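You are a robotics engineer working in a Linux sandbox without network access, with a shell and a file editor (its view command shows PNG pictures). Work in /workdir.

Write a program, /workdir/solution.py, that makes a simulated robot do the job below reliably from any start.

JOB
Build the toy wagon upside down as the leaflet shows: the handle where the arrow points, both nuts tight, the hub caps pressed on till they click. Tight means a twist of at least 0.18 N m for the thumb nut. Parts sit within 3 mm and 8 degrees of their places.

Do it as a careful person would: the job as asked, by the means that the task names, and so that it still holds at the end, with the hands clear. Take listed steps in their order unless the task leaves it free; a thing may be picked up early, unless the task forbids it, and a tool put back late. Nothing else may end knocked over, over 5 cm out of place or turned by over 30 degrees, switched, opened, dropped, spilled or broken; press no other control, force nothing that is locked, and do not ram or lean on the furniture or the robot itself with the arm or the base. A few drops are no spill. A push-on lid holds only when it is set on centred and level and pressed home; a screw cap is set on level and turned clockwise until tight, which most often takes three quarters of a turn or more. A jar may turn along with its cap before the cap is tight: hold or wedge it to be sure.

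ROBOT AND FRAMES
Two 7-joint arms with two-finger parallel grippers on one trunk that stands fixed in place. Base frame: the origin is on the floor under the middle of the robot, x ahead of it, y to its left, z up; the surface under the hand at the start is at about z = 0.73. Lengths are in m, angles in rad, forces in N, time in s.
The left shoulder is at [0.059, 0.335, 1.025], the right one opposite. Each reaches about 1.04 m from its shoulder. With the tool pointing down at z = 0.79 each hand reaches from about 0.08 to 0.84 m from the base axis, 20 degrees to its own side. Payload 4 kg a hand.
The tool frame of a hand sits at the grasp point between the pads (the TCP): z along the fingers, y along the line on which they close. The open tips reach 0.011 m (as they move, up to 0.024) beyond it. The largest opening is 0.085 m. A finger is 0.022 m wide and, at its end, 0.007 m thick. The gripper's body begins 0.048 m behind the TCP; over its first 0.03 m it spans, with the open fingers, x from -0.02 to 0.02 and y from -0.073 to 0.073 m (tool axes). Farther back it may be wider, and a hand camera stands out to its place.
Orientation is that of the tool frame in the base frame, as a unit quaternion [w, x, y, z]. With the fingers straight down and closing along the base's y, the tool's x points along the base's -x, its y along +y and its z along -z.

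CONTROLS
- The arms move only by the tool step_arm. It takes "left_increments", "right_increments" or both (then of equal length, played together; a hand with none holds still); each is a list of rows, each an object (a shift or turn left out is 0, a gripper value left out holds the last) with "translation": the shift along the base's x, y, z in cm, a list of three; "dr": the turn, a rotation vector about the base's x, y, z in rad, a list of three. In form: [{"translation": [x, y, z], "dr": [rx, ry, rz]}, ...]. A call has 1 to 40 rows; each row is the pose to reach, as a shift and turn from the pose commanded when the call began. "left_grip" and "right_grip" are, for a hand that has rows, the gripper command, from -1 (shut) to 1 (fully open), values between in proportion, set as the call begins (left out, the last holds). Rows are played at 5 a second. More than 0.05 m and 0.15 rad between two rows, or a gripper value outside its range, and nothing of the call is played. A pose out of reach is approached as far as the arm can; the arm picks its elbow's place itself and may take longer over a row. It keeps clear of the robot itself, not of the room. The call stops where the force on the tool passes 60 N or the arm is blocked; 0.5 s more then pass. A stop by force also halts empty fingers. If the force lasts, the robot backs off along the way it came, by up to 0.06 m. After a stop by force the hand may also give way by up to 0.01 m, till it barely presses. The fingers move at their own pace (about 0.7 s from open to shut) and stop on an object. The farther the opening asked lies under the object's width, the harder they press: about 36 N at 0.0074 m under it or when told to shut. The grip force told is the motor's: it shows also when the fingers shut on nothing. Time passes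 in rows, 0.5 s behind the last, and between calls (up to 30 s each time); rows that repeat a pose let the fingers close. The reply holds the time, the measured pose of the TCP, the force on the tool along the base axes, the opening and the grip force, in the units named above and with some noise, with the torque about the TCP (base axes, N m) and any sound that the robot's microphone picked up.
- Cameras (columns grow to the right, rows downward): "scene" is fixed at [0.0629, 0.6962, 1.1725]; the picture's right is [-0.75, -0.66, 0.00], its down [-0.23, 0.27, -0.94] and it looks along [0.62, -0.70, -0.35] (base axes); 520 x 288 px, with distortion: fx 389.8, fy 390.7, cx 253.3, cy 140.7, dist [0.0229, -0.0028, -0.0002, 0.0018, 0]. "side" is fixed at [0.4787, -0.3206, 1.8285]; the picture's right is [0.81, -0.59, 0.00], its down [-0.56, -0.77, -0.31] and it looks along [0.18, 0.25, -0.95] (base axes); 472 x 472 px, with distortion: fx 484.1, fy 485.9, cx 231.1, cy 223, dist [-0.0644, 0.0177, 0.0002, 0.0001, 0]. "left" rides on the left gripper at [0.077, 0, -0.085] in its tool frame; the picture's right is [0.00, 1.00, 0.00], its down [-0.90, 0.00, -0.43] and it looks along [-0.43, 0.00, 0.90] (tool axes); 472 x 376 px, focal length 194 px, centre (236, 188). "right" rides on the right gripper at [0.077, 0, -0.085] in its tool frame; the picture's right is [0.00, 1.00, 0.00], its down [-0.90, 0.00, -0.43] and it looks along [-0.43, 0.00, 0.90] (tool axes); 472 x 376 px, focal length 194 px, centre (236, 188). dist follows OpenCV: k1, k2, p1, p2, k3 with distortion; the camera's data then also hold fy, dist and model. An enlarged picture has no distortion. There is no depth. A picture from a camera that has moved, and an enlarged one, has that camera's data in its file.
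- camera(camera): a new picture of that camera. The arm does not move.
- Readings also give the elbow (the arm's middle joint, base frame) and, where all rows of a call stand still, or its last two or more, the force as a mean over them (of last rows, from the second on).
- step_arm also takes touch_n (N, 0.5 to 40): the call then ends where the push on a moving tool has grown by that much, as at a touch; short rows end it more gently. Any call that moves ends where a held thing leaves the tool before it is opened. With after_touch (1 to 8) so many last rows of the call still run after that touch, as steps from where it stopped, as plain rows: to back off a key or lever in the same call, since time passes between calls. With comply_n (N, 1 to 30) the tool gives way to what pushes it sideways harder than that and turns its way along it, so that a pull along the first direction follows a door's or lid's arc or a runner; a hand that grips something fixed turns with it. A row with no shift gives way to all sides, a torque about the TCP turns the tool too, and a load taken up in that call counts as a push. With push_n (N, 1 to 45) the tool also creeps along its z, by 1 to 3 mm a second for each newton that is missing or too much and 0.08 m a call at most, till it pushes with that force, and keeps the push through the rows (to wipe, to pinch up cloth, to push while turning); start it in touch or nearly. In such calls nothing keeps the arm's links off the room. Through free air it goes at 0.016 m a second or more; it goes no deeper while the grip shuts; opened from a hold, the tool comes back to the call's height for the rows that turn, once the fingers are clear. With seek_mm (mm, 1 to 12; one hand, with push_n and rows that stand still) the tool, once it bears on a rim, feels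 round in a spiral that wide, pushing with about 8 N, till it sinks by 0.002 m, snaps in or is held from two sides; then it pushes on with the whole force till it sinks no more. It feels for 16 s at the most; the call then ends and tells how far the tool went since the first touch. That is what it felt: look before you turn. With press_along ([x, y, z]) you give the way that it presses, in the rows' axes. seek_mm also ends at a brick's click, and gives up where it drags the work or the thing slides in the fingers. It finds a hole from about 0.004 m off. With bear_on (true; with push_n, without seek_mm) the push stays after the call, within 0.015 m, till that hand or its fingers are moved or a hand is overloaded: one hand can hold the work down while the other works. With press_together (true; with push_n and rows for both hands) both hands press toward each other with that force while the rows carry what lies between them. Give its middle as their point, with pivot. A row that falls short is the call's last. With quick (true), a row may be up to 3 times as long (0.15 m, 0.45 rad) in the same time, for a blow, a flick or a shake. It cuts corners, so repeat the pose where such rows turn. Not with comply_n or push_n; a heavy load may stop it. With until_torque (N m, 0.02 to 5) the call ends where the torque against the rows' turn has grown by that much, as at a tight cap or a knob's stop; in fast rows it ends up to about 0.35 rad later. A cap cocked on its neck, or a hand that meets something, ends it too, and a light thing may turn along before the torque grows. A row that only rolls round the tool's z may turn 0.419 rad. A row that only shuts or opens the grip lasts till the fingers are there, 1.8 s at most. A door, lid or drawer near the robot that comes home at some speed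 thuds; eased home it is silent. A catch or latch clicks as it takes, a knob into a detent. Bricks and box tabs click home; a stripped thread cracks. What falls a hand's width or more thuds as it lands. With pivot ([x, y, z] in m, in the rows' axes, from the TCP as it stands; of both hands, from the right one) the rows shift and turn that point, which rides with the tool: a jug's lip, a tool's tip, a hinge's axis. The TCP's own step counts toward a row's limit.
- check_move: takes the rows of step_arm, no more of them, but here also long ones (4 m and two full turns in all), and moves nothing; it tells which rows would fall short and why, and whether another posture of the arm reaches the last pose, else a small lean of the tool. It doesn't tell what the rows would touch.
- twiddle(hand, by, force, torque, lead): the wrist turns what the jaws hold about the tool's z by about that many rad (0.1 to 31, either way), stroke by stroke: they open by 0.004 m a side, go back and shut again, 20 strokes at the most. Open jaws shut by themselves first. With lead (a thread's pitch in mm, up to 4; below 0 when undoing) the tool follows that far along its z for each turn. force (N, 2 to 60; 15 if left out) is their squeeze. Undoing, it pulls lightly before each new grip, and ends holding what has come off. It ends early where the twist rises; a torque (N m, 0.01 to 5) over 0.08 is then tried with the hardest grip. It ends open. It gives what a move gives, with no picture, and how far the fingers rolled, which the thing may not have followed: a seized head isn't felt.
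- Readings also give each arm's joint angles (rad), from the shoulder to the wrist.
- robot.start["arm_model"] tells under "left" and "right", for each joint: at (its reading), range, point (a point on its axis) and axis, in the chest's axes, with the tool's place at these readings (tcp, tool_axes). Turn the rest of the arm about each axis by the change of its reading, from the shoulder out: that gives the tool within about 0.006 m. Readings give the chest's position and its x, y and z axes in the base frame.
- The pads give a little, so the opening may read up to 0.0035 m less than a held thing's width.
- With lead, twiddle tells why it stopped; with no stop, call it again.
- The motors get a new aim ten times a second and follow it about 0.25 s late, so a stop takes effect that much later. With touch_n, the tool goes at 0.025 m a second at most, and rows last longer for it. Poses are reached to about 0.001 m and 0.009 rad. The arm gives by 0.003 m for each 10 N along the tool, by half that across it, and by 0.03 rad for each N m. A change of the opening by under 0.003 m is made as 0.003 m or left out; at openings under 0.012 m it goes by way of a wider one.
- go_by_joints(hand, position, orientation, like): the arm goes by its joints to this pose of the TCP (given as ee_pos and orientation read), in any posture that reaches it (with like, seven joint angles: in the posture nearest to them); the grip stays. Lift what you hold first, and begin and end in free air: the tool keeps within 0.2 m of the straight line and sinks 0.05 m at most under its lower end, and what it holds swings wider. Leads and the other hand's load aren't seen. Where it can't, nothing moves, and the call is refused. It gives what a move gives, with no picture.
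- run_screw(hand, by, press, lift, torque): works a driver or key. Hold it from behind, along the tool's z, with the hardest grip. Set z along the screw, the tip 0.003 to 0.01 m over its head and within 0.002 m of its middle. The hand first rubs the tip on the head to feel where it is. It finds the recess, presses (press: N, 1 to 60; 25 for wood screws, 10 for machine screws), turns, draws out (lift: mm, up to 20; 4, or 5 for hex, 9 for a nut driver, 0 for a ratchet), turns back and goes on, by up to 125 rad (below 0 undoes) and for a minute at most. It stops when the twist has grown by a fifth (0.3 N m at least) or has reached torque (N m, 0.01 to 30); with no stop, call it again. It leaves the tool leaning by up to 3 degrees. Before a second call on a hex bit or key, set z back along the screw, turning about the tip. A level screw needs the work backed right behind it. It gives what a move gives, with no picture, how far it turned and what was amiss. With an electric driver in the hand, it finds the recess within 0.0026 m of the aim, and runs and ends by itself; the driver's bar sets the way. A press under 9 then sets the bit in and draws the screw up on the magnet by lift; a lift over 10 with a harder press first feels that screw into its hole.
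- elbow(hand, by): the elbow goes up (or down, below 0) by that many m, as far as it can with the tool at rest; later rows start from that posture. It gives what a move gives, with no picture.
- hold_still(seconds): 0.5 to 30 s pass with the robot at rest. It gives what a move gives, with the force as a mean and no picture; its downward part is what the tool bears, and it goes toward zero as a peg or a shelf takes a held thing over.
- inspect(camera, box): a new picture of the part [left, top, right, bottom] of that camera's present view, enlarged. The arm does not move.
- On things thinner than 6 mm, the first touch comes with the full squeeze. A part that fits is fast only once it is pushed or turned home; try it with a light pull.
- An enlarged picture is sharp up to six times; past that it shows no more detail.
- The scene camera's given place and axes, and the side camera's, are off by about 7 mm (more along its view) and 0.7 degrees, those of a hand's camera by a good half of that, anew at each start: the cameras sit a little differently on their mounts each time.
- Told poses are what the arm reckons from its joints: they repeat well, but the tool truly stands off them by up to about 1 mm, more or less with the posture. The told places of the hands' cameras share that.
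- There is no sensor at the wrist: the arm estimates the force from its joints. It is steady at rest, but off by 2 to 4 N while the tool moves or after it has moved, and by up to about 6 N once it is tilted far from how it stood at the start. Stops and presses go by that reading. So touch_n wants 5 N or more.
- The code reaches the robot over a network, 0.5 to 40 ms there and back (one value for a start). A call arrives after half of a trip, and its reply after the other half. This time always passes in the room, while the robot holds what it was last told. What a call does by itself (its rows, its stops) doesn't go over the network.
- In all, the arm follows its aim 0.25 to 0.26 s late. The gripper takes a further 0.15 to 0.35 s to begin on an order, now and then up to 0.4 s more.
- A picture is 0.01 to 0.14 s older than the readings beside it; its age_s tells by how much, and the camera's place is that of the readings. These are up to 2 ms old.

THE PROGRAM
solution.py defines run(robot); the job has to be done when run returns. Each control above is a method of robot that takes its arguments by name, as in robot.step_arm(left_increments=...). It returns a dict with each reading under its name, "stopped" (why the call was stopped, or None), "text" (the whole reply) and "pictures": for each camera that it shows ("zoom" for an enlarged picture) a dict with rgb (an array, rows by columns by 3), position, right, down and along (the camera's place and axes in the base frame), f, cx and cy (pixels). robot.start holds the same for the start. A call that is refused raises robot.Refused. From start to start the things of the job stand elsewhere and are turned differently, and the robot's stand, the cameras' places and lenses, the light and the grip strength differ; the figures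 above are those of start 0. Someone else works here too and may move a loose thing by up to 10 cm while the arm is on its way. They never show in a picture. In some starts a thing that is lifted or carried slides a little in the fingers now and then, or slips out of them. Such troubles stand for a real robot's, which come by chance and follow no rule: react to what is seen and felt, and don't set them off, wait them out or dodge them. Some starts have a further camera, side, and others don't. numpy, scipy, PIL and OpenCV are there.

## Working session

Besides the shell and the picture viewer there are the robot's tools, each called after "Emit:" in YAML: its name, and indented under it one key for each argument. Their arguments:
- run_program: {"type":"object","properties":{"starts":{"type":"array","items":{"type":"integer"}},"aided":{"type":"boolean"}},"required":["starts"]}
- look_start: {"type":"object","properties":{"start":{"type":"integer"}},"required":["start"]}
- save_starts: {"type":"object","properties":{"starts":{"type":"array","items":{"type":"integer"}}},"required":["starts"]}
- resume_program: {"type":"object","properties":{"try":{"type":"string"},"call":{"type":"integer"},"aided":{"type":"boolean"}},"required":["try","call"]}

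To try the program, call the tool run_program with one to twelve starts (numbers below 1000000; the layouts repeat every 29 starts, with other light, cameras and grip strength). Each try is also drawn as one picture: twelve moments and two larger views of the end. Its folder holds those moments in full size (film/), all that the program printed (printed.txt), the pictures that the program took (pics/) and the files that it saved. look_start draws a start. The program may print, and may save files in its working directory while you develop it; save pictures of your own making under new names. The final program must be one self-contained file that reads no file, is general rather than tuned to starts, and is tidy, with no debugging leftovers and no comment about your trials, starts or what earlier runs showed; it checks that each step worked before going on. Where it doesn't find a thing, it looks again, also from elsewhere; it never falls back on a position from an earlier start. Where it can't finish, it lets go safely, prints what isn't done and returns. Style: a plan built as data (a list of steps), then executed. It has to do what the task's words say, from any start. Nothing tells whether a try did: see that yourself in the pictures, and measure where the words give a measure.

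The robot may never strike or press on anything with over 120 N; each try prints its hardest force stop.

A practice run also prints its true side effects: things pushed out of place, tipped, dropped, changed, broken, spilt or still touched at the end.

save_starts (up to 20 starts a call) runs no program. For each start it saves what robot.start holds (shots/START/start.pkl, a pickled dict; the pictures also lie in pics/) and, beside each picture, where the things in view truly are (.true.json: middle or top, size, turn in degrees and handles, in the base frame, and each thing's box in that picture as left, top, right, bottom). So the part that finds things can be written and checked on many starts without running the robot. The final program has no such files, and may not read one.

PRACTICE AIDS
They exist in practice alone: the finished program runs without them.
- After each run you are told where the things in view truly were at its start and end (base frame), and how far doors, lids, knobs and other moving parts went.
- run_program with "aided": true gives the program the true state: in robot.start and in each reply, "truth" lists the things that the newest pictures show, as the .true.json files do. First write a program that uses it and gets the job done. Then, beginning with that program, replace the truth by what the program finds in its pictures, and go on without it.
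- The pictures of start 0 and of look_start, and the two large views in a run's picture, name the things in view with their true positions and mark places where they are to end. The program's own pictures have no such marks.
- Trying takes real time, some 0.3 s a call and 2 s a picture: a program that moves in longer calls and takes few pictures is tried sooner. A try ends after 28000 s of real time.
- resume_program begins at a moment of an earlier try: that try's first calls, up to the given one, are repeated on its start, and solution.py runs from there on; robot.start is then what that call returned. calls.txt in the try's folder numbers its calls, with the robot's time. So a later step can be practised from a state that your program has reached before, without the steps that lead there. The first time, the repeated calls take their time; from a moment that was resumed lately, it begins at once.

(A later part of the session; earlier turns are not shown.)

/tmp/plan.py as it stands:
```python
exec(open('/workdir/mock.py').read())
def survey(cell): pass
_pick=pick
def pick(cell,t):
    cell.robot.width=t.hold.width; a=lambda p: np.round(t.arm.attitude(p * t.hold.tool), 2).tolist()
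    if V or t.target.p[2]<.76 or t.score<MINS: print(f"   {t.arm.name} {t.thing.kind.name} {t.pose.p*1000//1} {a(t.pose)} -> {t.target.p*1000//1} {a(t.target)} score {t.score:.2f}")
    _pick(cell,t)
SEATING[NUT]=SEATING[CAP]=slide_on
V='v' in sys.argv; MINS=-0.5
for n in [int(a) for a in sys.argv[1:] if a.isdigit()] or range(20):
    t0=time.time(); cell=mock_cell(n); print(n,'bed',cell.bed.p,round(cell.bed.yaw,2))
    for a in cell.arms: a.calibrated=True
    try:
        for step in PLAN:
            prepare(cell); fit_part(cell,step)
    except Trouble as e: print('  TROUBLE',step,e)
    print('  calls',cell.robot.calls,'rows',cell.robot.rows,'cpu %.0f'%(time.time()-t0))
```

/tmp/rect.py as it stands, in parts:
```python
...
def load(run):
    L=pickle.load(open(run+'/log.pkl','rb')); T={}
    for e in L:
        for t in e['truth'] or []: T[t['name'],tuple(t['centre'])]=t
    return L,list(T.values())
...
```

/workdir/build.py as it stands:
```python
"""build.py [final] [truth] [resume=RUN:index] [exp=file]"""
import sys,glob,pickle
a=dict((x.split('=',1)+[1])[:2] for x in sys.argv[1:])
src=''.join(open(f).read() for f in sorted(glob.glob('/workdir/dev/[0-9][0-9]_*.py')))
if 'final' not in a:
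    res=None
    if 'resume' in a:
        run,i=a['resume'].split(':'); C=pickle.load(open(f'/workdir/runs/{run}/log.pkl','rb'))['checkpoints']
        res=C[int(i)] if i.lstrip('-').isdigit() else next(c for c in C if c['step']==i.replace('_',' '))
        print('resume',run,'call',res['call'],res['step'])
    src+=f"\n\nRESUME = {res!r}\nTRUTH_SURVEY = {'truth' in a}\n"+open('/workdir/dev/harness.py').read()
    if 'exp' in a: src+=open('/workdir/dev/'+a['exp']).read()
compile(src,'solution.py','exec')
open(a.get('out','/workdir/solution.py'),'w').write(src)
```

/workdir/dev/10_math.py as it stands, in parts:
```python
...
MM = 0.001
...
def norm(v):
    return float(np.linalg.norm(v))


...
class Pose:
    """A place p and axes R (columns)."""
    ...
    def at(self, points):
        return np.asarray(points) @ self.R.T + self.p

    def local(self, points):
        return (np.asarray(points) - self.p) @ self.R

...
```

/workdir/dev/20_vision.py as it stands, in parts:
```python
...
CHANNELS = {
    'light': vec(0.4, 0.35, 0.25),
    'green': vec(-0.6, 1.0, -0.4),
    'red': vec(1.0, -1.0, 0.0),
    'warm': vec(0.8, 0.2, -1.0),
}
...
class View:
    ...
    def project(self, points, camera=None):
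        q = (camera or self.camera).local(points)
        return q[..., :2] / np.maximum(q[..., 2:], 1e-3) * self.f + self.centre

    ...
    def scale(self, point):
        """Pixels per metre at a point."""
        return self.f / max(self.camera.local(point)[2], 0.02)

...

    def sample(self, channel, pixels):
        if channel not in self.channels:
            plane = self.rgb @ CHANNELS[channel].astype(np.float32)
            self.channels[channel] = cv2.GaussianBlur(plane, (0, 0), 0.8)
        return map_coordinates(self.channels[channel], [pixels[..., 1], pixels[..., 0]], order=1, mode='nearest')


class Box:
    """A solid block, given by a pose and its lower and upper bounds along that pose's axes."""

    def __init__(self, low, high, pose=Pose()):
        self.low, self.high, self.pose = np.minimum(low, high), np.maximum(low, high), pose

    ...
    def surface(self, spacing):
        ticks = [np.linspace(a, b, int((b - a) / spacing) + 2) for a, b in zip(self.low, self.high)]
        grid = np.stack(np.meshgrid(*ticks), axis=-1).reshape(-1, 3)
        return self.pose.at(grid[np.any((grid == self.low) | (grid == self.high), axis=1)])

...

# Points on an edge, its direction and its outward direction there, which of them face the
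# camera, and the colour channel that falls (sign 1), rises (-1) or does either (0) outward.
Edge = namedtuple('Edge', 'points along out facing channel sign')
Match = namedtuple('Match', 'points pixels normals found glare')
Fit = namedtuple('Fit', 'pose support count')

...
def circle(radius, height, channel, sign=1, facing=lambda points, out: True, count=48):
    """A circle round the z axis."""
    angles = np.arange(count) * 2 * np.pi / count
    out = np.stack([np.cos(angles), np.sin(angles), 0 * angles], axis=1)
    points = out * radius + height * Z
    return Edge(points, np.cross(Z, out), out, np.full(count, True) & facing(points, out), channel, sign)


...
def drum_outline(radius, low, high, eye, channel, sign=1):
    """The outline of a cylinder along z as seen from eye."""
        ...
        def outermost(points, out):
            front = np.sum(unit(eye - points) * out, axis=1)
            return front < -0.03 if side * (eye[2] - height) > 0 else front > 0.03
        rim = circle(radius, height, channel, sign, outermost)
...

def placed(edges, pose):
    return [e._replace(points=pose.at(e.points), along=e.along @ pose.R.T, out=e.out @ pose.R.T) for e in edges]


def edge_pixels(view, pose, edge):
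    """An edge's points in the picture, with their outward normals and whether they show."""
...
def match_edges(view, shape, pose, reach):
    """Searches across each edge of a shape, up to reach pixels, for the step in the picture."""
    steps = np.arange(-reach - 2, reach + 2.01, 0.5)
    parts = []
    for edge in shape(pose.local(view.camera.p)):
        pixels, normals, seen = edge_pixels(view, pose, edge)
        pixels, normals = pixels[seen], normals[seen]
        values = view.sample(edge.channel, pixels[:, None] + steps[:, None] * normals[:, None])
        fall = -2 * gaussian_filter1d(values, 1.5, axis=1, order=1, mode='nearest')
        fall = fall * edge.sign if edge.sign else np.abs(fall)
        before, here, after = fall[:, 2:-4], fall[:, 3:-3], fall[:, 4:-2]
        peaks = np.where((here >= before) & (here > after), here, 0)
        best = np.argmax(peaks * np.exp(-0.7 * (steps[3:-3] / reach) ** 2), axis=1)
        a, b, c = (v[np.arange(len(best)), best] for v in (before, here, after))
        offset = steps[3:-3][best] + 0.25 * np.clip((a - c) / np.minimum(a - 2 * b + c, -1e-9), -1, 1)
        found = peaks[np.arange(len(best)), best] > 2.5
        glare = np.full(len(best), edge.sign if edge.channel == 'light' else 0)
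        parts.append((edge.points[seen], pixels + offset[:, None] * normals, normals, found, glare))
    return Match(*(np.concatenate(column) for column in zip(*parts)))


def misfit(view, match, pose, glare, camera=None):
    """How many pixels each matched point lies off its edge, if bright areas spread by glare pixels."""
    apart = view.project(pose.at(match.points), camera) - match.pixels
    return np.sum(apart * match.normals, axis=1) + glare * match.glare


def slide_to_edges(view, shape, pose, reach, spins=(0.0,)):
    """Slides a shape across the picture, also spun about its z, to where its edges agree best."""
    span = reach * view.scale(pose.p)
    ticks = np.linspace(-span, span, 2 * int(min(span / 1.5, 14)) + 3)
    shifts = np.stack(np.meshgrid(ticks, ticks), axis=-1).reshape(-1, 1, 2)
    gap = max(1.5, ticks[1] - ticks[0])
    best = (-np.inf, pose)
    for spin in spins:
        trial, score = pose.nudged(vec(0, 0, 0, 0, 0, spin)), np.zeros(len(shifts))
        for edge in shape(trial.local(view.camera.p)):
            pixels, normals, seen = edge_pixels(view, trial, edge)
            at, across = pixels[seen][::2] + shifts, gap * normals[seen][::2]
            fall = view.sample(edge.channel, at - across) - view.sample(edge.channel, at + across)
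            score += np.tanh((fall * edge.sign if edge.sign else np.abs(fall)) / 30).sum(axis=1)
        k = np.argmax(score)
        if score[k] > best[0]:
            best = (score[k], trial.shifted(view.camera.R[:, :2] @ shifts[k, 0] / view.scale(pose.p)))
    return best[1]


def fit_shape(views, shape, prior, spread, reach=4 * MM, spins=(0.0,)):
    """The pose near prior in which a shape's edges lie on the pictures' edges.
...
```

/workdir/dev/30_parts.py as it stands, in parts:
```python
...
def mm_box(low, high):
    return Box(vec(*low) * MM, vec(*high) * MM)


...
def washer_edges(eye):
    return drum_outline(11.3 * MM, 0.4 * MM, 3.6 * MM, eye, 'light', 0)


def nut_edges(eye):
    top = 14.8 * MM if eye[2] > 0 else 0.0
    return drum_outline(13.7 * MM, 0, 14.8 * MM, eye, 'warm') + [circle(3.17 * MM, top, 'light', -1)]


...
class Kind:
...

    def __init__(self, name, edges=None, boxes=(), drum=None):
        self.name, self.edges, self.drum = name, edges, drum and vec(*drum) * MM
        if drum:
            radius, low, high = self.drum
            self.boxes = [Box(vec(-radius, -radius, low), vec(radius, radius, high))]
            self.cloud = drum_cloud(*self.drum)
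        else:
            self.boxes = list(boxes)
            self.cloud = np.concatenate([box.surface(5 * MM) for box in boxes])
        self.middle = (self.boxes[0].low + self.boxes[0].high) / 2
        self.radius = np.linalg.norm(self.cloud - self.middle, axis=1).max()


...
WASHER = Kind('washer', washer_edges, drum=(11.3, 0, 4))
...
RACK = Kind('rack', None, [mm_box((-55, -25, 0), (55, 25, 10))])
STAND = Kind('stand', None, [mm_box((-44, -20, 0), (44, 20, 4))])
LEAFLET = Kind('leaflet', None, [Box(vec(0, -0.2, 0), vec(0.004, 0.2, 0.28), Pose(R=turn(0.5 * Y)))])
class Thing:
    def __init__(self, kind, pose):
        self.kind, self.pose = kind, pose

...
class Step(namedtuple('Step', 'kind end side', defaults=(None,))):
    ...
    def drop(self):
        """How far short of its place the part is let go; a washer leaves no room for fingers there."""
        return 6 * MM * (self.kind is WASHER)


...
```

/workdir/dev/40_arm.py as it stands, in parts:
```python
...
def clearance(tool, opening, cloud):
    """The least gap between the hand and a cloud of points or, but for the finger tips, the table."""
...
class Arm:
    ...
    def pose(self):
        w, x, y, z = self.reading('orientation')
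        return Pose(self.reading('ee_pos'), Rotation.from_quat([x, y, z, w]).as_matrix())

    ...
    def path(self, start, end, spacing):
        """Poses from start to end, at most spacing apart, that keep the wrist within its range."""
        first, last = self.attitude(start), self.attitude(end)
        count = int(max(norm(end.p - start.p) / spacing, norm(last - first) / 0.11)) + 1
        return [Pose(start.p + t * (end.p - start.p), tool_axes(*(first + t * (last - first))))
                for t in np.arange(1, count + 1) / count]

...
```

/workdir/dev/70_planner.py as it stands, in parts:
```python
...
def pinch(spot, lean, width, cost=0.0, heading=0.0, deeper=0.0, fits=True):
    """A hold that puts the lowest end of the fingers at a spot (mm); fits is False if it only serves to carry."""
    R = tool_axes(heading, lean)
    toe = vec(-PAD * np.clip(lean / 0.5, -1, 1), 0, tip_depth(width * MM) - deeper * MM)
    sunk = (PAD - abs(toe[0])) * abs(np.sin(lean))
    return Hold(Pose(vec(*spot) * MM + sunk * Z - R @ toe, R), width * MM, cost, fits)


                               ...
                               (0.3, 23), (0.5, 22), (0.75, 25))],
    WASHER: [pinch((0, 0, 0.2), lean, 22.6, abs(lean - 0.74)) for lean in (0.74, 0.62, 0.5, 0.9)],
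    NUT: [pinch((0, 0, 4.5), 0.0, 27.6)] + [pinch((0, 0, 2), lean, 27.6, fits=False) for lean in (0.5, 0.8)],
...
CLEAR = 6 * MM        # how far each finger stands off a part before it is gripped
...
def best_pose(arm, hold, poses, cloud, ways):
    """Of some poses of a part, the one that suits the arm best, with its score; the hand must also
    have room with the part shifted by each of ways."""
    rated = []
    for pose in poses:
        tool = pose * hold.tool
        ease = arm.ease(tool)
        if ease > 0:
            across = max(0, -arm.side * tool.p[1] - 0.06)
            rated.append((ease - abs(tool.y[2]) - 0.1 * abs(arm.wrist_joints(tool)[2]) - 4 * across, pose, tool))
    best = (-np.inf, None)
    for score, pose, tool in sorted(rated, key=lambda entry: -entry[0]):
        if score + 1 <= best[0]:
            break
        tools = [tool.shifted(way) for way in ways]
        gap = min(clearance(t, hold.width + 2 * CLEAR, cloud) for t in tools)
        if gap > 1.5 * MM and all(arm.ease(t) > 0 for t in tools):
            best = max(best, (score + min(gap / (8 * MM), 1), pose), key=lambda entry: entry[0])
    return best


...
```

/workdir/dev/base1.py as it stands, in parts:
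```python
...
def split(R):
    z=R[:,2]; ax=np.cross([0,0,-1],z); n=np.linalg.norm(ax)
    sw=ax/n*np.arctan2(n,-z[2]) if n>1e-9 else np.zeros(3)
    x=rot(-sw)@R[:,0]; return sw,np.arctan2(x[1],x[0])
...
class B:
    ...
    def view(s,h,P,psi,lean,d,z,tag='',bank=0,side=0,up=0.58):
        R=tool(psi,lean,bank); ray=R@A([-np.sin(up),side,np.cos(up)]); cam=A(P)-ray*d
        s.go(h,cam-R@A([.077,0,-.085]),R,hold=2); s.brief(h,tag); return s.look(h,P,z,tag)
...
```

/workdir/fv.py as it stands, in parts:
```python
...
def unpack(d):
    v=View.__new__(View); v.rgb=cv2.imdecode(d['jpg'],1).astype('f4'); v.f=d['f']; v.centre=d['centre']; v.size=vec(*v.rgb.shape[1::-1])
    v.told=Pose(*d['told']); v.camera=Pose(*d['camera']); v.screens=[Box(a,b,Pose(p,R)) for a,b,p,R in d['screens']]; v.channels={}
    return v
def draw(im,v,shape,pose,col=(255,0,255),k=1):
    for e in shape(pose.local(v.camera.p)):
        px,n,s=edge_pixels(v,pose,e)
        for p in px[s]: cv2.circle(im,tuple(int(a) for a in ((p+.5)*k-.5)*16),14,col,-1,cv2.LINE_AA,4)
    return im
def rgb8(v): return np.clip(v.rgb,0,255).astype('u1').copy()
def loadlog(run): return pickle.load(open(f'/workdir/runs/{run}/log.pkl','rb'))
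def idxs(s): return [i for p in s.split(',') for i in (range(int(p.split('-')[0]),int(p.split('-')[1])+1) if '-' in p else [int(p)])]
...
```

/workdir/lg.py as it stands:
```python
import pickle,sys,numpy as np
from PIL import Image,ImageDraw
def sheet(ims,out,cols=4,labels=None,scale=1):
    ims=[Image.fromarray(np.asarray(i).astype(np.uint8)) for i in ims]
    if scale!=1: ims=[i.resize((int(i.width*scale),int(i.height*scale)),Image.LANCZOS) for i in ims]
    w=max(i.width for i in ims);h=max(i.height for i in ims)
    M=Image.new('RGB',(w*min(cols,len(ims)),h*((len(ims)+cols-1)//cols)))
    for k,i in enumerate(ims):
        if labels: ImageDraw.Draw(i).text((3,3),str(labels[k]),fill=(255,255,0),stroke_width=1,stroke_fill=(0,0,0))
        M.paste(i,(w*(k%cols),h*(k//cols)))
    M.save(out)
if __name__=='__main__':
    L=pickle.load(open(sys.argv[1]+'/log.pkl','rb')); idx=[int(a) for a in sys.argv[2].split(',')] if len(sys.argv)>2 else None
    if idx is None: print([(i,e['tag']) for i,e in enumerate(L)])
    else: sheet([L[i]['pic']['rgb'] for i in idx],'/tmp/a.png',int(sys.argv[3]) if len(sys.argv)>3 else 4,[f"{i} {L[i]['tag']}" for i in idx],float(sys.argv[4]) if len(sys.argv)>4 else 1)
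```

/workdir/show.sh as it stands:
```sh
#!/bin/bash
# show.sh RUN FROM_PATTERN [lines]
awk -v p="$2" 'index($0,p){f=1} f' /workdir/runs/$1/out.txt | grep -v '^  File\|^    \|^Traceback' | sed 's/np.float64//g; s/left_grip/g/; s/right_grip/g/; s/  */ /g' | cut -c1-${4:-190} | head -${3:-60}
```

Emit:
resume_program:
  try: "011_start16"
  call: 114
  aided: true

```text
start 16: the program ran to its end; ended at 320 s after 94 calls; force stops 0; side effects: tw nut0 is still touched; picture: runs/012_start16/film.png
truly, at the start (base frame, m): wagon bed middle [0.648, -0.036, 0.778], turned -57.0 degrees; axle beam middle [0.541, 0.284, 0.747], turned -98.0 degrees; wagon wheel middle [0.741, 0.229, 0.764], turned 177.0 degrees; wagon wheel middle [0.738, 0.163, 0.764], turned 177.0 degrees; thick washer middle [0.837, -0.123, 0.74], turned -84.0 degrees; axle beam middle [0.531, -0.233, 0.747], turned -76.0 degrees; wagon wheel middle [0.735, -0.223, 0.764], turned -23.0 degrees; wagon wheel middle [0.709, -0.283, 0.764], turned -23.0 degrees; thick washer middle [0.842, -0.173, 0.74], turned -84.0 degrees; wagon handle middle [0.828, 0.209, 0.736], turned -3.0 degrees; hub cap middle [0.601, 0.138, 0.739], turned -57.0 degrees; hub cap middle [0.665, 0.152, 0.739], turned -78.0 degrees; thumb nut middle [0.552, -0.373, 0.737], turned -65.0 degrees; hub cap middle [0.613, -0.226, 0.739], turned -99.0 degrees; hub cap middle [0.622, -0.305, 0.739], turned -96.0 degrees; thumb nut middle [0.711, -0.366, 0.737], turned -107.0 degrees
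truly, at the end (base frame, m): wagon bed middle [0.598, -0.01, 0.778], turned -85.0 degrees; axle beam middle [0.667, -0.004, 0.787], turned -86.0 degrees; wagon wheel middle [0.741, 0.229, 0.764], turned 177.0 degrees; wagon wheel middle [0.738, 0.163, 0.764], turned 177.0 degrees; thick washer middle [0.835, -0.115, 0.74], turned -80.0 degrees; axle beam middle [0.528, -0.016, 0.787], turned -86.0 degrees; wagon wheel middle [0.735, -0.223, 0.764], turned -23.0 degrees; wagon wheel middle [0.709, -0.283, 0.764], turned -23.0 degrees; thick washer middle [0.842, -0.172, 0.74], turned -84.0 degrees; wagon handle middle [0.738, 0.002, 0.799], turned -85.0 degrees; hub cap middle [0.601, 0.138, 0.739], turned -57.0 degrees; hub cap middle [0.665, 0.152, 0.739], turned -78.0 degrees; thumb nut middle [0.529, -0.015, 0.835], turned 0.0 degrees; hub cap middle [0.613, -0.226, 0.739], turned -99.0 degrees; hub cap middle [0.622, -0.305, 0.739], turned -96.0 degrees; thumb nut middle [0.711, -0.366, 0.737], turned -107.0 degrees
on.py", line 982, in check_load
    raise Trouble(f'the {kind.name} sits askew in the fingers')
<run_path>.Trouble: the nut sits askew in the fingers
```

```bash
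cd /workdir && ./show.sh 012_start16 'line_up' 120 170 | grep -v 'travel\|pick 6\|pick 4\|pick 3' ; python3 fv.py 012_start16 0-30 5 0.6
```

```text
line_up [#143 cpu 1 real 146]
 fit4 line_up bed_edges sup 1.00 n 93 at [597.7 -9.4 729.9] d [-0.3 0.6 -0.1] dr [ 0. -0. -0.5]
 fit5 check_load handle_edges sup 0.91 n 124 at [667.6 -4.5 839.7] d [-0.1 -0.2 0.1] dr [ 0. -0.1 0. ]
 fit6 check_load handle_edges sup 0.91 n 124 at [667.5 -4.5 839.4] d [-0.2 -0.2 -0.1] dr [ 0.1 -0.3 0. ]
 #150 234s line_up 3 l [707.5 -0.6 859.2] F [-1.4 -1.5 -2.1] sw -0.2 q 0.1 0.8 -0.7 w 24.1/38 {'touch_n': (8.0)} 
 #151 236s push_on 10 l [708.4 -0.1 828.1] F [-2.2 -0.5 -2.1] sw -0.2 q 0.1 0.8 -0.7 w 24.1/38 {'touch_n': 6} 
 #152 238s let_go 6 l [708.4 -0.1 828.1] F [-2.1 -0.6 -1.8] sw -0.2 q 0.1 0.8 -0.7 w 37.7/0 {'g': (-0.1)} 
 #153 240s let_go 4 l [708.3 -0.6 863.4] F [-1.7 0.5 -1.6] sw -0.1 q 0.1 0.9 -0.7 w 37.7/0 
survey [#154 cpu 2 real 162]
 truth on wagon [('beam', [69.3, -0.0, 40.0]), ('beam', [-70.3, 0.1, 40.0]), ('handle', [68.8, -0.2, 53.0])] bed [598. -10. 730.] 5
fit_part rear washer [#156 cpu 2 real 163]
pick right washer [ 837. -123. 738.] [0.79, 0.74, -0.0] -> [528.3 -16.1 800. ] [1.92, 0.74, -0.0] score -0.05 [#156 cpu 2 real 163]
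 fit7 pick washer_edges sup 0.65 n 37 at [ 837.2 -122.8 738.1] d [0.2 0.2 0.1] dr [ 0. 0. -0.]
 #160 251s pick 13 r [ 831.4 -128.6 767.2] F [-1. 0.3 0.9] sw 0.7 q 0.4 0.4 0.6 w 34.5/0 {'touch_n': (8.0)} 
 #161 252s pick 2 r [ 831.2 -129.4 764. ] F [-0.4 1.8 0.6] sw 0.7 q 0.4 0.4 0.6 w 34.5/0 {'touch_n': (8.0)} 
TROUBLE pick the fingers did not close on the washer
survey [#162 cpu 2 real 172]
 #166 259s straighten go_by_joints r [ 549.8 -300.6 1039.5] F [ 0.3 0.7 -1.8] sw 0.1 q 0.2 0.7 -0.2 w 0.0/30 {'hand': 'right', 'position': array([ 0.6, -0.3, 1. ]), 'orie
 truth on wagon [('beam', [69.3, -0.0, 40.0]), ('beam', [-70.3, 0.1, 40.0]), ('handle', [68.8, -0.2, 53.0])] bed [598. -10. 730.] 5
fit_part rear washer [#167 cpu 2 real 178]
pick right washer [ 836. -115. 738.] [1.05, 0.74, -0.0] -> [528.3 -16.1 800. ] [1.92, 0.74, -0.0] score -0.02 [#167 cpu 3 real 178]
 fit8 pick washer_edges sup 0.50 n 42 at [ 835.3 -114.5 737.9] d [-0.7 0.5 -0.1] dr [ 0. -0. -0.]
TROUBLE pick the washer is not where it was seen
survey [#170 cpu 3 real 182]
 truth on wagon [('beam', [69.3, -0.0, 40.0]), ('beam', [-70.3, 0.1, 40.0]), ('handle', [68.8, -0.2, 53.0])] bed [598. -10. 730.] 5
fit_part rear washer [#173 cpu 3 real 185]
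pick right washer [ 835. -115. 738.] [-0.0, 0.74, -0.0] -> [528.3 -16.1 800. ] [1.92, 0.74, -0.0] score 0.00 [#173 cpu 3 real 185]
 fit9 pick washer_edges sup 0.58 n 38 at [ 835.3 -115.1 738. ] d [ 0.3 -0.1 0. ] dr [ 0. -0. -0.]
TROUBLE pick the washer is not where it was seen
survey [#176 cpu 4 real 189]
 truth on wagon [('beam', [69.3, -0.0, 40.0]), ('beam', [-70.3, 0.1, 40.0]), ('handle', [68.8, -0.2, 53.0])] bed [598. -10. 730.] 5
fit_part front washer [#179 cpu 4 real 192]
pick right washer [ 835. -115. 738.] [0.52, 0.5, -0.0] -> [667.7 -3.9 811. ] [0.61, 0.5, -0.0] score 1.18 [#179 cpu 4 real 192]
 fit10 pick washer_edges sup 0.53 n 40 at [ 834.9 -114.5 738. ] d [-0.1 0.5 -0. ] dr [-0. -0. 0.]
TROUBLE pick the washer is not where it was seen
survey [#182 cpu 4 real 196]
 truth on wagon [('beam', [69.3, -0.0, 40.0]), ('beam', [-70.3, 0.1, 40.0]), ('handle', [68.8, -0.2, 53.0])] bed [598. -10. 730.] 5
fit_part front washer [#185 cpu 4 real 199]
pick right washer [ 835. -115. 738.] [0.52, 0.5, -0.0] -> [667.7 -3.9 811. ] [0.61, 0.5, -0.0] score 1.18 [#185 cpu 5 real 199]
 fit11 pick washer_edges sup 0.53 n 40 at [ 835. -114.5 737.9] d [-0. 0.5 -0.1] dr [-0. 0. 0.]
TROUBLE pick the washer is not where it was seen
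survey [#188 cpu 5 real 203]
 truth on wagon [('beam', [69.3, -0.0, 40.0]), ('beam', [-70.3, 0.1, 40.0]), ('handle', [68.8, -0.2, 53.0])] bed [598. -10. 730.] 5
fit_part front washer [#191 cpu 5 real 206]
pick right washer [ 835. -115. 738.] [0.52, 0.5, -0.0] -> [667.7 -3.9 811. ] [0.61, 0.5, -0.0] score 1.18 [#191 cpu 5 real 207]
 fit12 pick washer_edges sup 0.54 n 41 at [ 835.3 -114.3 737.9] d [ 0.3 0.7 -0.1] dr [-0. 0. -0.]
TROUBLE pick the washer is not where it was seen
survey [#194 cpu 6 real 210]
 truth on wagon [('beam', [69.3, -0.0, 40.0]), ('beam', [-70.3, 0.1, 40.0]), ('handle', [68.8, -0.2, 53.0])] bed [598. -10. 730.] 5
fit_part rear nut [#197 cpu 6 real 213]
pick right nut [ 552. -373. 730.] [0.26, -0.0, -0.0] -> [528.3 -16.1 804. ] [1.4, -0.0, -0.0] score 0.30 [#197 cpu 6 real 213]
 fit13 pick nut_edges sup 0.72 n 110 at [ 551.2 -372.9 730.1] d [-0.8 0.1 0.1] dr [-0. -0. -0.]
 #201 311s pick 13 r [ 550.4 -372.9 762.7] F [-1.4 2.9 -0.9] sw 0.3 q 0.4 0.7 0.0 w 40.0/0 {'touch_n': (8.0)} 
line_up [#204 cpu 6 real 221]
 fit14 line_up bed_edges sup 1.00 n 112 at [597.5 -10. 730.1] d [-0.5 -0. 0.1] dr [ 0. 0. -0.5]
 fit15 check_load nut_edges sup 0.60 n 110 at [528.7 -15.2 827.9] d [0.2 0.2 0.6] dr [-0.1 0.1 -0. ]
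 fit16 check_load nut_edges sup 0.60 n 109 at [528.6 -15.4 827.7] d [ 0.2 -0. 0.4] dr [-0.6 0.4 0. ]
TROUBLE line_up the nut sits askew in the fingers
<run_path>.Trouble: the nut sits askew in the fingers

END calls 208 cpu 6 real 227
```

View /tmp/a.png

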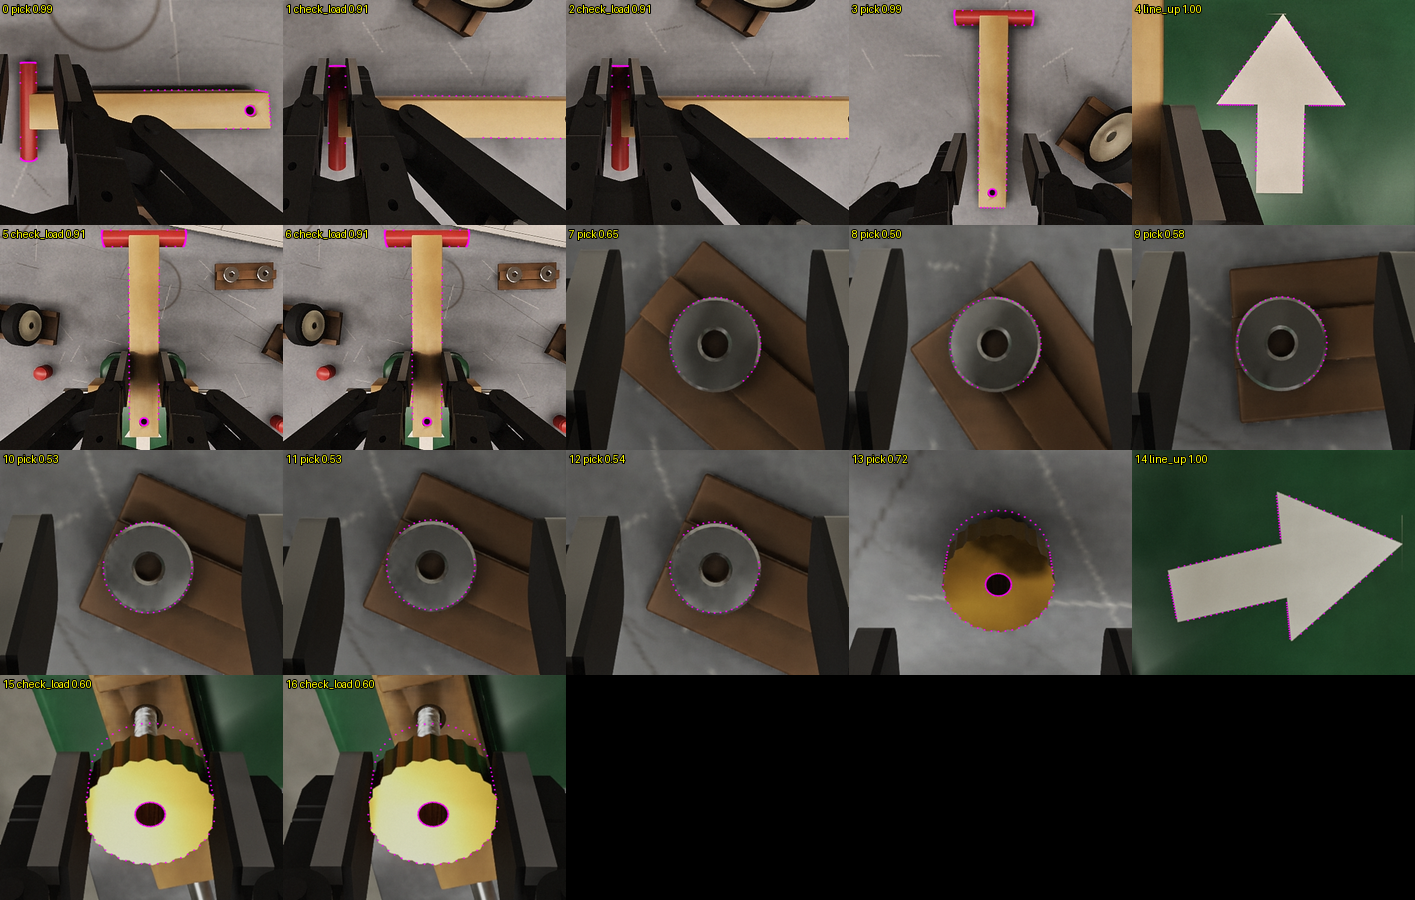

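```bash
cd /workdir && python3 fv.py 012_start16 7,10,13,15 2 1.5; grep -h -A0 'thumb nut\|thick washer' shots/16/pics/*side.true.json | head -0; python3 - <<'E'
import json,glob
for t in json.load(open(glob.glob('/workdir/shots/16/pics/*scene.true.json')[0]))['things']:
    if t['name'] in('thumb nut','thick washer','hub cap'): print(t)
E
```

```text
{'name': 'thick washer', 'centre': [0.837, -0.123, 0.74], 'size': [0.023, 0.022, 0.004], 'yaw': -84.0, 'tilt': 0, 'foot_top_z': [0.738, 0.742], 'box': [208, 124, 215, 128]}
{'name': 'thick washer', 'centre': [0.842, -0.173, 0.74], 'size': [0.023, 0.022, 0.004], 'yaw': -84.0, 'tilt': 0, 'foot_top_z': [0.738, 0.742]}
{'name': 'hub cap', 'centre': [0.601, 0.138, 0.739], 'size': [0.022, 0.022, 0.018], 'yaw': -57.0, 'tilt': 0, 'foot_top_z': [0.73, 0.748], 'box': [225, 181, 234, 191]}
{'name': 'hub cap', 'centre': [0.665, 0.152, 0.739], 'size': [0.022, 0.022, 0.018], 'yaw': -78.0, 'tilt': 0, 'foot_top_z': [0.73, 0.748], 'box': [202, 178, 211, 187]}
{'name': 'thumb nut', 'centre': [0.552, -0.373, 0.737], 'size': [0.028, 0.027, 0.015], 'yaw': -65.0, 'tilt': 0, 'foot_top_z': [0.73, 0.745], 'box': [310, 112, 318, 118]}
{'name': 'hub cap', 'centre': [0.613, -0.226, 0.739], 'size': [0.022, 0.022, 0.018], 'yaw': -99.0, 'tilt': 0, 'foot_top_z': [0.73, 0.748], 'box': [280, 124, 286, 131]}
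{'name': 'hub cap', 'centre': [0.622, -0.305, 0.739], 'size': [0.022, 0.022, 0.018], 'yaw': -96.0, 'tilt': 0, 'foot_top_z': [0.73, 0.748], 'box': [286, 115, 292, 122]}
{'name': 'thumb nut', 'centre': [0.711, -0.366, 0.737], 'size': [0.028, 0.027, 0.015], 'yaw': -107.0, 'tilt': 0, 'foot_top_z': [0.73, 0.745], 'box': [271, 105, 277, 110]}
```

View /tmp/a.png

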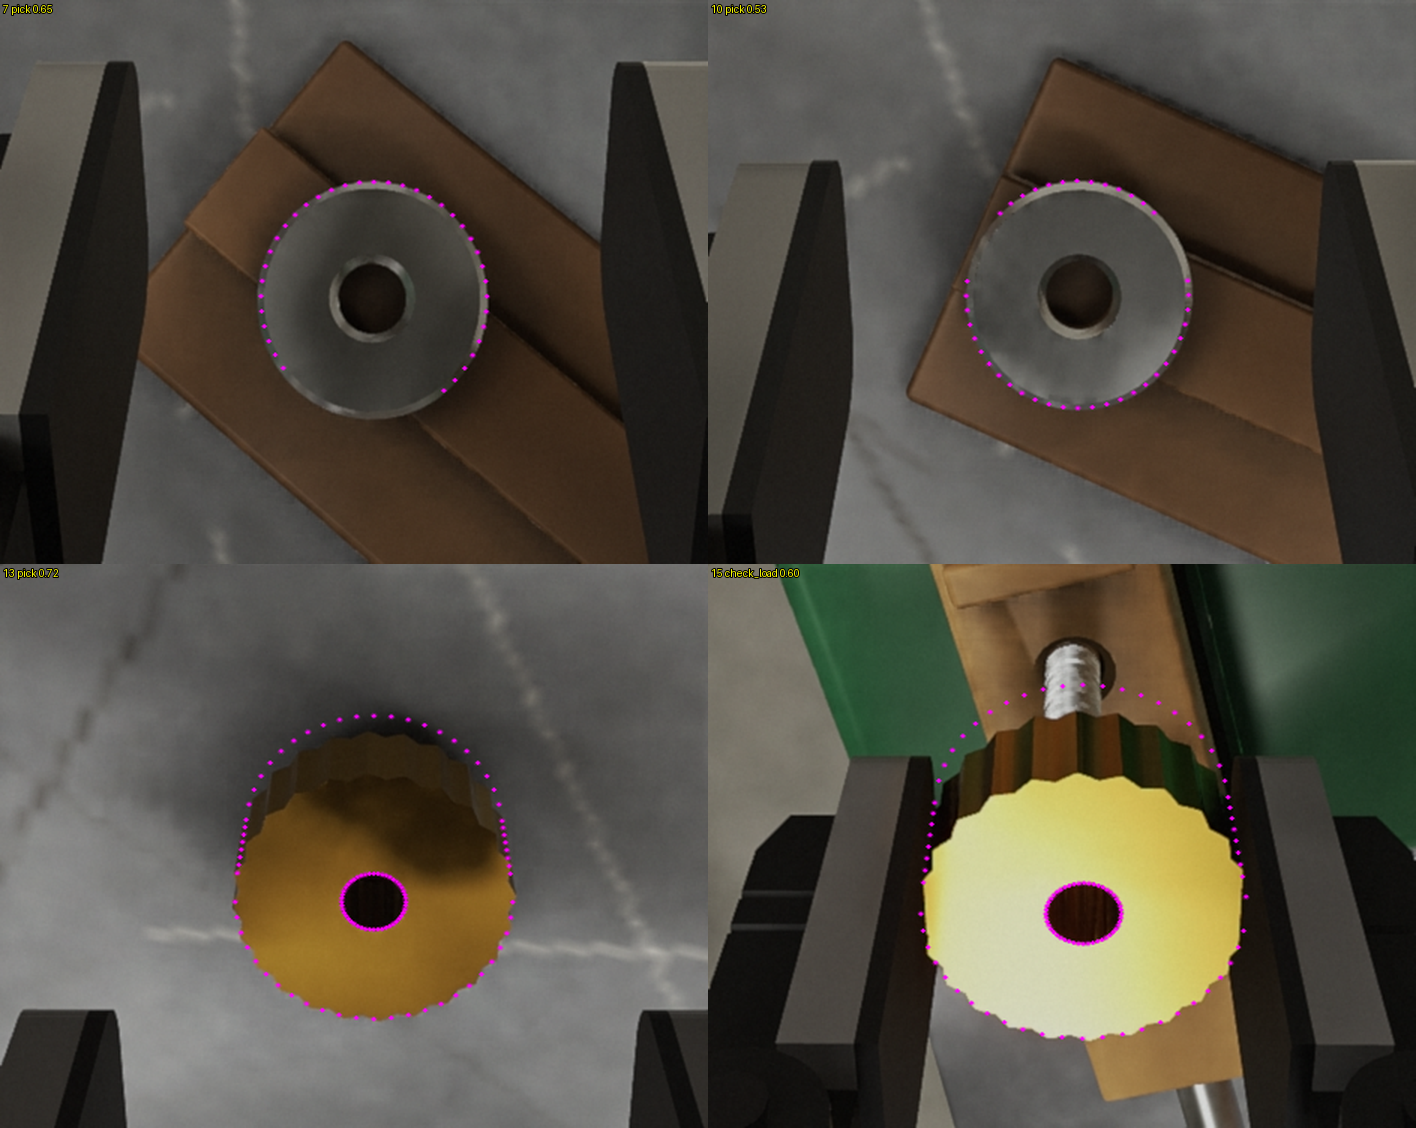

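```bash
cd /workdir && python3 - <<'E'
p='dev/20_vision.py'; s=open(p).read()
def rep(a,b,n=1):
    global s
    assert s.count(a)>=1,a
    s=s.replace(a,b)
rep("""    def sample(self, channel, pixels):
        if channel not in self.channels:
            plane = self.rgb @ CHANNELS[channel].astype(np.float32)
            self.channels[channel] = cv2.GaussianBlur(plane, (0, 0), 0.8)
        return map_coordinates(self.channels[channel], [pixels[..., 1], pixels[..., 0]], order=1, mode='nearest')
""","""    def sample(self, channel, pixels):
        if channel not in self.channels:
            plane = self.rgb @ CHANNELS[channel].astype(np.float32)
            self.channels[channel] = cv2.GaussianBlur(plane, (0, 0), 0.8)
        return map_coordinates(self.channels[channel], [pixels[..., 1], pixels[..., 0]], order=1, mode='nearest')

    def contrast(self, edge, pixels, fall):
        \"\"\"How well the picture agrees with an edge; fall gives the drop in values sampled across it.\"\"\"
        if edge.channel:
            return edge.sign * fall(self.sample(edge.channel, pixels))
        return np.linalg.norm([fall(self.sample(channel, pixels)) for channel in CHANNELS], axis=0)
""")
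rep("""# Points on an edge, its direction and its outward direction there, which of them face the
# camera, and the colour channel that falls (sign 1), rises (-1) or does either (0) outward.
Edge = namedtuple('Edge', 'points along out facing channel sign')
Match = namedtuple('Match', 'points pixels normals found glare')
""","""# Points on an edge, its direction and its outward direction there, which of them face the camera,
# the colour channel that falls (sign 1) or rises (-1) outward (None for any), and how ragged it is.
Edge = namedtuple('Edge', 'points along out facing channel sign ragged', defaults=(0.0,))
Match = namedtuple('Match', 'points pixels normals found glare slack')
""")
rep("""    steps = np.arange(-reach - 2, reach + 2.01, 0.5)
    parts = []
    for edge in shape(pose.local(view.camera.p)):
        pixels, normals, seen = edge_pixels(view, pose, edge)
        pixels, normals = pixels[seen], normals[seen]
        values = view.sample(edge.channel, pixels[:, None] + steps[:, None] * normals[:, None])
        fall = -2 * gaussian_filter1d(values, 1.5, axis=1, order=1, mode='nearest')
        fall = fall * edge.sign if edge.sign else np.abs(fall)
""","""    parts = []
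    for edge in shape(pose.local(view.camera.p)):
        slack = edge.ragged * view.scale(pose.p)
        steps = np.arange(-reach - slack - 2, reach + slack + 2.01, 0.5)
        pixels, normals, seen = edge_pixels(view, pose, edge)
        pixels, normals = pixels[seen], normals[seen]
        fall = view.contrast(edge, pixels[:, None] + steps[:, None] * normals[:, None],
                             lambda values: -2 * gaussian_filter1d(values, 1.5, axis=1, order=1, mode='nearest'))
""")
rep("np.exp(-0.7 * (steps[3:-3] / reach) ** 2)","np.exp(-0.7 * (steps[3:-3] / (reach + slack)) ** 2)")
rep("found, glare))\n","found, glare, np.full(len(best), slack)))\n")
rep("""    \"\"\"How many pixels each matched point lies off its edge, if bright areas spread by glare pixels.\"\"\"
    apart = view.project(pose.at(match.points), camera) - match.pixels
    return np.sum(apart * match.normals, axis=1) + glare * match.glare
""","""    \"\"\"How many pixels each matched point lies off its edge, if bright areas spread by glare pixels;
    on a ragged edge a pixel counts for less.\"\"\"
    apart = view.project(pose.at(match.points), camera) - match.pixels
    return (np.sum(apart * match.normals, axis=1) + glare * match.glare) / (1 + match.slack / 1.3)
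""")
rep("""            fall = view.sample(edge.channel, at - across) - view.sample(edge.channel, at + across)
            score += np.tanh((fall * edge.sign if edge.sign else np.abs(fall)) / 30).sum(axis=1)
""","""            fall = view.contrast(edge, np.stack([at - across, at + across]), lambda values: values[0] - values[1])
            score += np.tanh(fall / 30).sum(axis=1)
""")
rep("""def placed(edges, pose):""","""def ragged(edges, by):
    return [edge._replace(ragged=by) for edge in edges]


def placed(edges, pose):""")
open(p,'w').write(s)
p='dev/30_parts.py'; s=open(p).read()
rep("""    return drum_outline(11.3 * MM, 0.4 * MM, 3.6 * MM, eye, 'light', 0)
""","""    hole = circle(3.6 * MM, 2 * MM + np.sign(eye[2]) * 1.5 * MM, None, count=24)
    return ragged(drum_outline(11.2 * MM, 0.6 * MM, 3.4 * MM, eye, None) + [hole], 0.3 * MM)
""")
rep("""    top = 14.8 * MM if eye[2] > 0 else 0.0
    return drum_outline(13.7 * MM, 0, 14.8 * MM, eye, 'warm') + [circle(3.17 * MM, top, 'light', -1)]
""","""    hole = circle(3.17 * MM, 14.8 * MM * (eye[2] > 0), 'light', -1)
    return ragged(drum_outline(13.55 * MM, 4.6 * MM, 14.8 * MM, eye, None), 0.35 * MM) + [hole]
""")
rep("mm_box((-44, -20, 0), (44, 20, 4))]","mm_box((-44, -20, 0), (44, 20, 4)), mm_box((-44, -6, 4), (44, 6, 8))]")
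rep("return 6 * MM * (self.kind is WASHER)","return 8 * MM * (self.kind is WASHER)")
open(p,'w').write(s)
p='dev/20_vision.py'; s=open(p).read()
rep("front < -0.03 if side * (eye[2] - height) > 0 else front > 0.03","front < 0 if side * (eye[2] - height) > 0 else front > 0")
open(p,'w').write(s)
E
cat > refit.py <<'E'
"""refit.py RUN idx [cols] [scale]: refit with present code"""
import sys; sys.path.insert(0,'/workdir')
A=sys.argv; exec(open('/workdir/fv.py').read().split("if __name__")[0])
F=loadlog(A[1])['fits']; ims=[]; L=[]
for i in idxs(A[2]):
    f=F[i]; v=unpack(f['view']); sh=globals()[f['shape']]; pr=Pose(*f['prior'])
    r=fit_shape([v],sh,pr,f['spread'],f['reach'],f['spins'])
    print(i,f['who'],f['shape'],'was %.2f now %.2f n %d'%(f['support'],r.support,r.count),'d',(r.pose.p-pr.p)*1000,'vs old',(r.pose.p-f['pose'][0])*1000)
    ims.append(draw(rgb8(v),v,sh,r.pose)); L.append(f"{i} {r.support:.2f}")
sheet(ims,'/tmp/a.png',int(A[3]) if len(A)>3 else 4,L,float(A[4]) if len(A)>4 else 1)
E
python3 refit.py 012_start16 7,8,9,10,13,15 3 0.9
```

```text
7 pick washer_edges was 0.65 now 0.86 n 72 d [ 0.12 -0.07  0.08] vs old [-0.11 -0.26  0.03]
8 pick washer_edges was 0.50 now 0.90 n 72 d [-0.69  0.4   0.03] vs old [-0.03 -0.12  0.1 ]
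9 pick washer_edges was 0.58 now 0.99 n 72 d [-0.07  0.06  0.11] vs old [-0.34  0.2   0.09]
10 pick washer_edges was 0.53 now 0.96 n 72 d [ 0.17  0.51 -0.  ] vs old [0.26 0.04 0.02]
13 pick nut_edges was 0.72 now 1.00 n 112 d [-0.83  0.1   0.1 ] vs old [0.   0.   0.02]
15 check_load nut_edges was 0.60 now 0.98 n 112 d [0.25 0.17 0.51] vs old [ 0.03 -0.05 -0.07]
```

View /tmp/a.png

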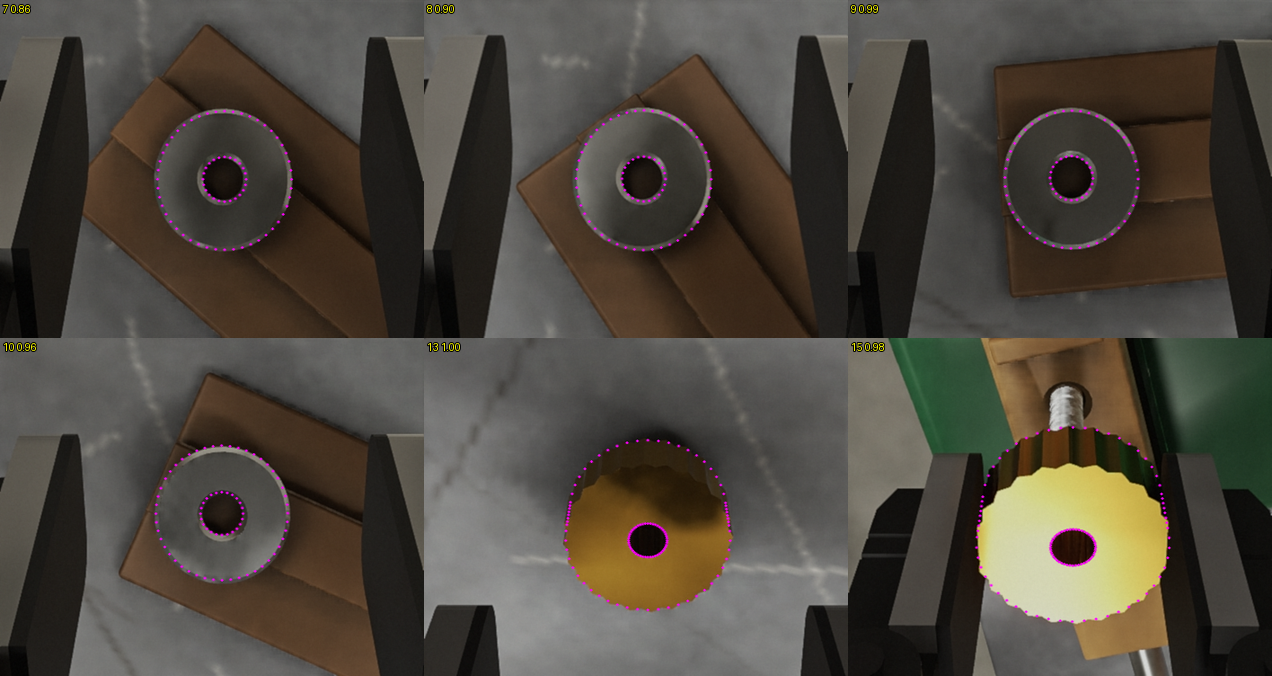

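```bash
cd /workdir && python3 - <<'E'
def edit(p,*pairs):
    s=open(p).read()
    for a,b in zip(pairs[::2],pairs[1::2]):
        assert s.count(a)==1,(a,s.count(a))
        s=s.replace(a,b)
    open(p,'w').write(s)
open('ed.py','w').write('''def edit(p,*pairs):
    p='/workdir/dev/'+p; s=open(p).read()
    for a,b in zip(pairs[::2],pairs[1::2]):
        assert s.count(a)==1,(a,s.count(a))
        s=s.replace(a,b)
    open(p,'w').write(s)
def redef(p,name,new):
    """replace top-level def/class name (up to the next top-level statement after two blank lines)"""
    import re
    p='/workdir/dev/'+p; s=open(p).read()
    m=re.search(r'^(def|class) '+name+r'\\b',s,re.M); assert m,name
    e=s.find('\\n\\n\\n',m.start()); e=len(s) if e<0 else e
    s=s[:m.start()]+new.strip('\\n')+(s[e:] or '\\n')
    open(p,'w').write(s)
''')
edit('dev/70_planner.py',
"    WASHER: [pinch((0, 0, 0.2), lean, 22.6, abs(lean - 0.74)) for lean in (0.74, 0.62, 0.5, 0.9)],",
"    WASHER: [pinch((0, 0, -2.4), lean, 22.6, abs(lean - 0.6)) for lean in (0.6, 0.74, 0.45, 0.9, 0.25)]\n            + [pinch((0, 0, 0.2), lean, 22.6, 2 + lean) for lean in (0.0, 0.15, 0.3)],",
"        gap = min(clearance(t, hold.width + 2 * CLEAR, cloud) for t in tools)\n        if gap > 1.5 * MM",
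"        gap = min([clearance(t, hold.width + 2 * CLEAR, cloud) for t in tools] + [clearance(tool, hold.width, cloud)])\n        if gap > 1.2 * MM")
edit('dev/30_parts.py',"def __init__(self, name, edges=None, boxes=(), drum=None):","def __init__(self, name, edges=None, boxes=(), drum=None, spacing=5 * MM):",
"box.surface(5 * MM) for box in boxes","box.surface(spacing) for box in boxes",
"mm_box((-44, -6, 4), (44, 6, 8))]","mm_box((-44, -6, 4), (44, 6, 8))], spacing=2.5 * MM")
E
python3 /tmp/plan.py 16 v; python3 build.py truth resume=012_start16:rear_washer; sed -n '150,160p' runs/012_start16/calls.txt
```

```text
16 bed [ 0.65 -0.04  0.73] 0.58
   right beam [ 531. -233.  730.] [1.82, 0.45, -0.0] -> [528. -19. 770.] [1.59, 0.45, -0.0] score 1.09
   left beam [541. 284. 730.] [-1.71, 0.45, -0.0] -> [667. -15. 770.] [-1.55, 0.45, -0.0] score 0.01
   left handle [824. 137. 730.] [-0.05, 0.5, -0.0] -> [650. 285. 730.] [-1.05, 0.5, -0.0] score 1.86
   left handle [650. 285. 730.] [0.52, 0.4, -0.0] -> [667. -15. 799.] [0.02, 0.4, -0.0] score 0.11
   right washer [ 837. -123.  738.] [1.05, 0.74, -0.0] -> [528. -19. 799.] [1.86, 0.74, -0.0] score -0.91
   right washer [ 842. -173.  738.] [1.05, 0.74, -0.0] -> [667. -15. 811.] [1.59, 0.74, -0.0] score 0.04
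   right nut [ 552. -373.  730.] [0.26, -0.0, -0.0] -> [528. -19. 803.] [1.59, -0.0, -0.0] score -0.05
   right nut [ 711. -366.  730.] [0.0, -0.0, -0.0] -> [667. -15. 815.] [0.55, -0.0, -0.0] score -0.18
   left wheel [738. 163. 764.] [-1.62, 0.0, -0.0] -> [526.  54. 788.] [-1.55, 0.0, -0.0] score 1.11
   right wheel [ 735. -223.  764.] [1.17, 0.0, -0.0] -> [529. -92. 788.] [1.59, 0.0, -0.0] score 1.38
   left wheel [741. 229. 764.] [-1.62, 0.0, -0.0] -> [666.  58. 788.] [-1.55, 0.0, -0.0] score 1.88
   right wheel [ 709. -283.  764.] [1.17, 0.0, -0.0] -> [669. -89. 788.] [1.59, 0.0, -0.0] score 1.80
   left cap [601. 138. 730.] [-1.83, 0.78, -0.0] -> [526.  64. 788.] [1.59, -0.79, -0.0] score 1.81
   right cap [ 613. -226.  730.] [1.57, 0.78, -0.0] -> [ 530. -101.  788.] [-1.55, -0.79, -0.0] score 1.32
   left cap [665. 152. 730.] [-1.57, 0.78, -0.0] -> [666.  67. 788.] [1.59, -0.79, -0.0] score 1.98
   right cap [ 622. -305.  730.] [1.57, 0.78, -0.0] -> [669. -98. 788.] [-1.55, -0.79, -0.0] score 0.68
  calls 260 rows 1936 cpu 11
resume 012_start16 call 156 rear washer
150 233.7 s step_arm
151 236.2 s step_arm
152 238.4 s step_arm
153 239.7 s step_arm
154 242.5 s step_arm
155 242.5 s inspect
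156 242.5 s inspect
157 244.7 s step_arm
158 247.7 s step_arm
159 247.7 s inspect
160 250.9 s step_arm
```

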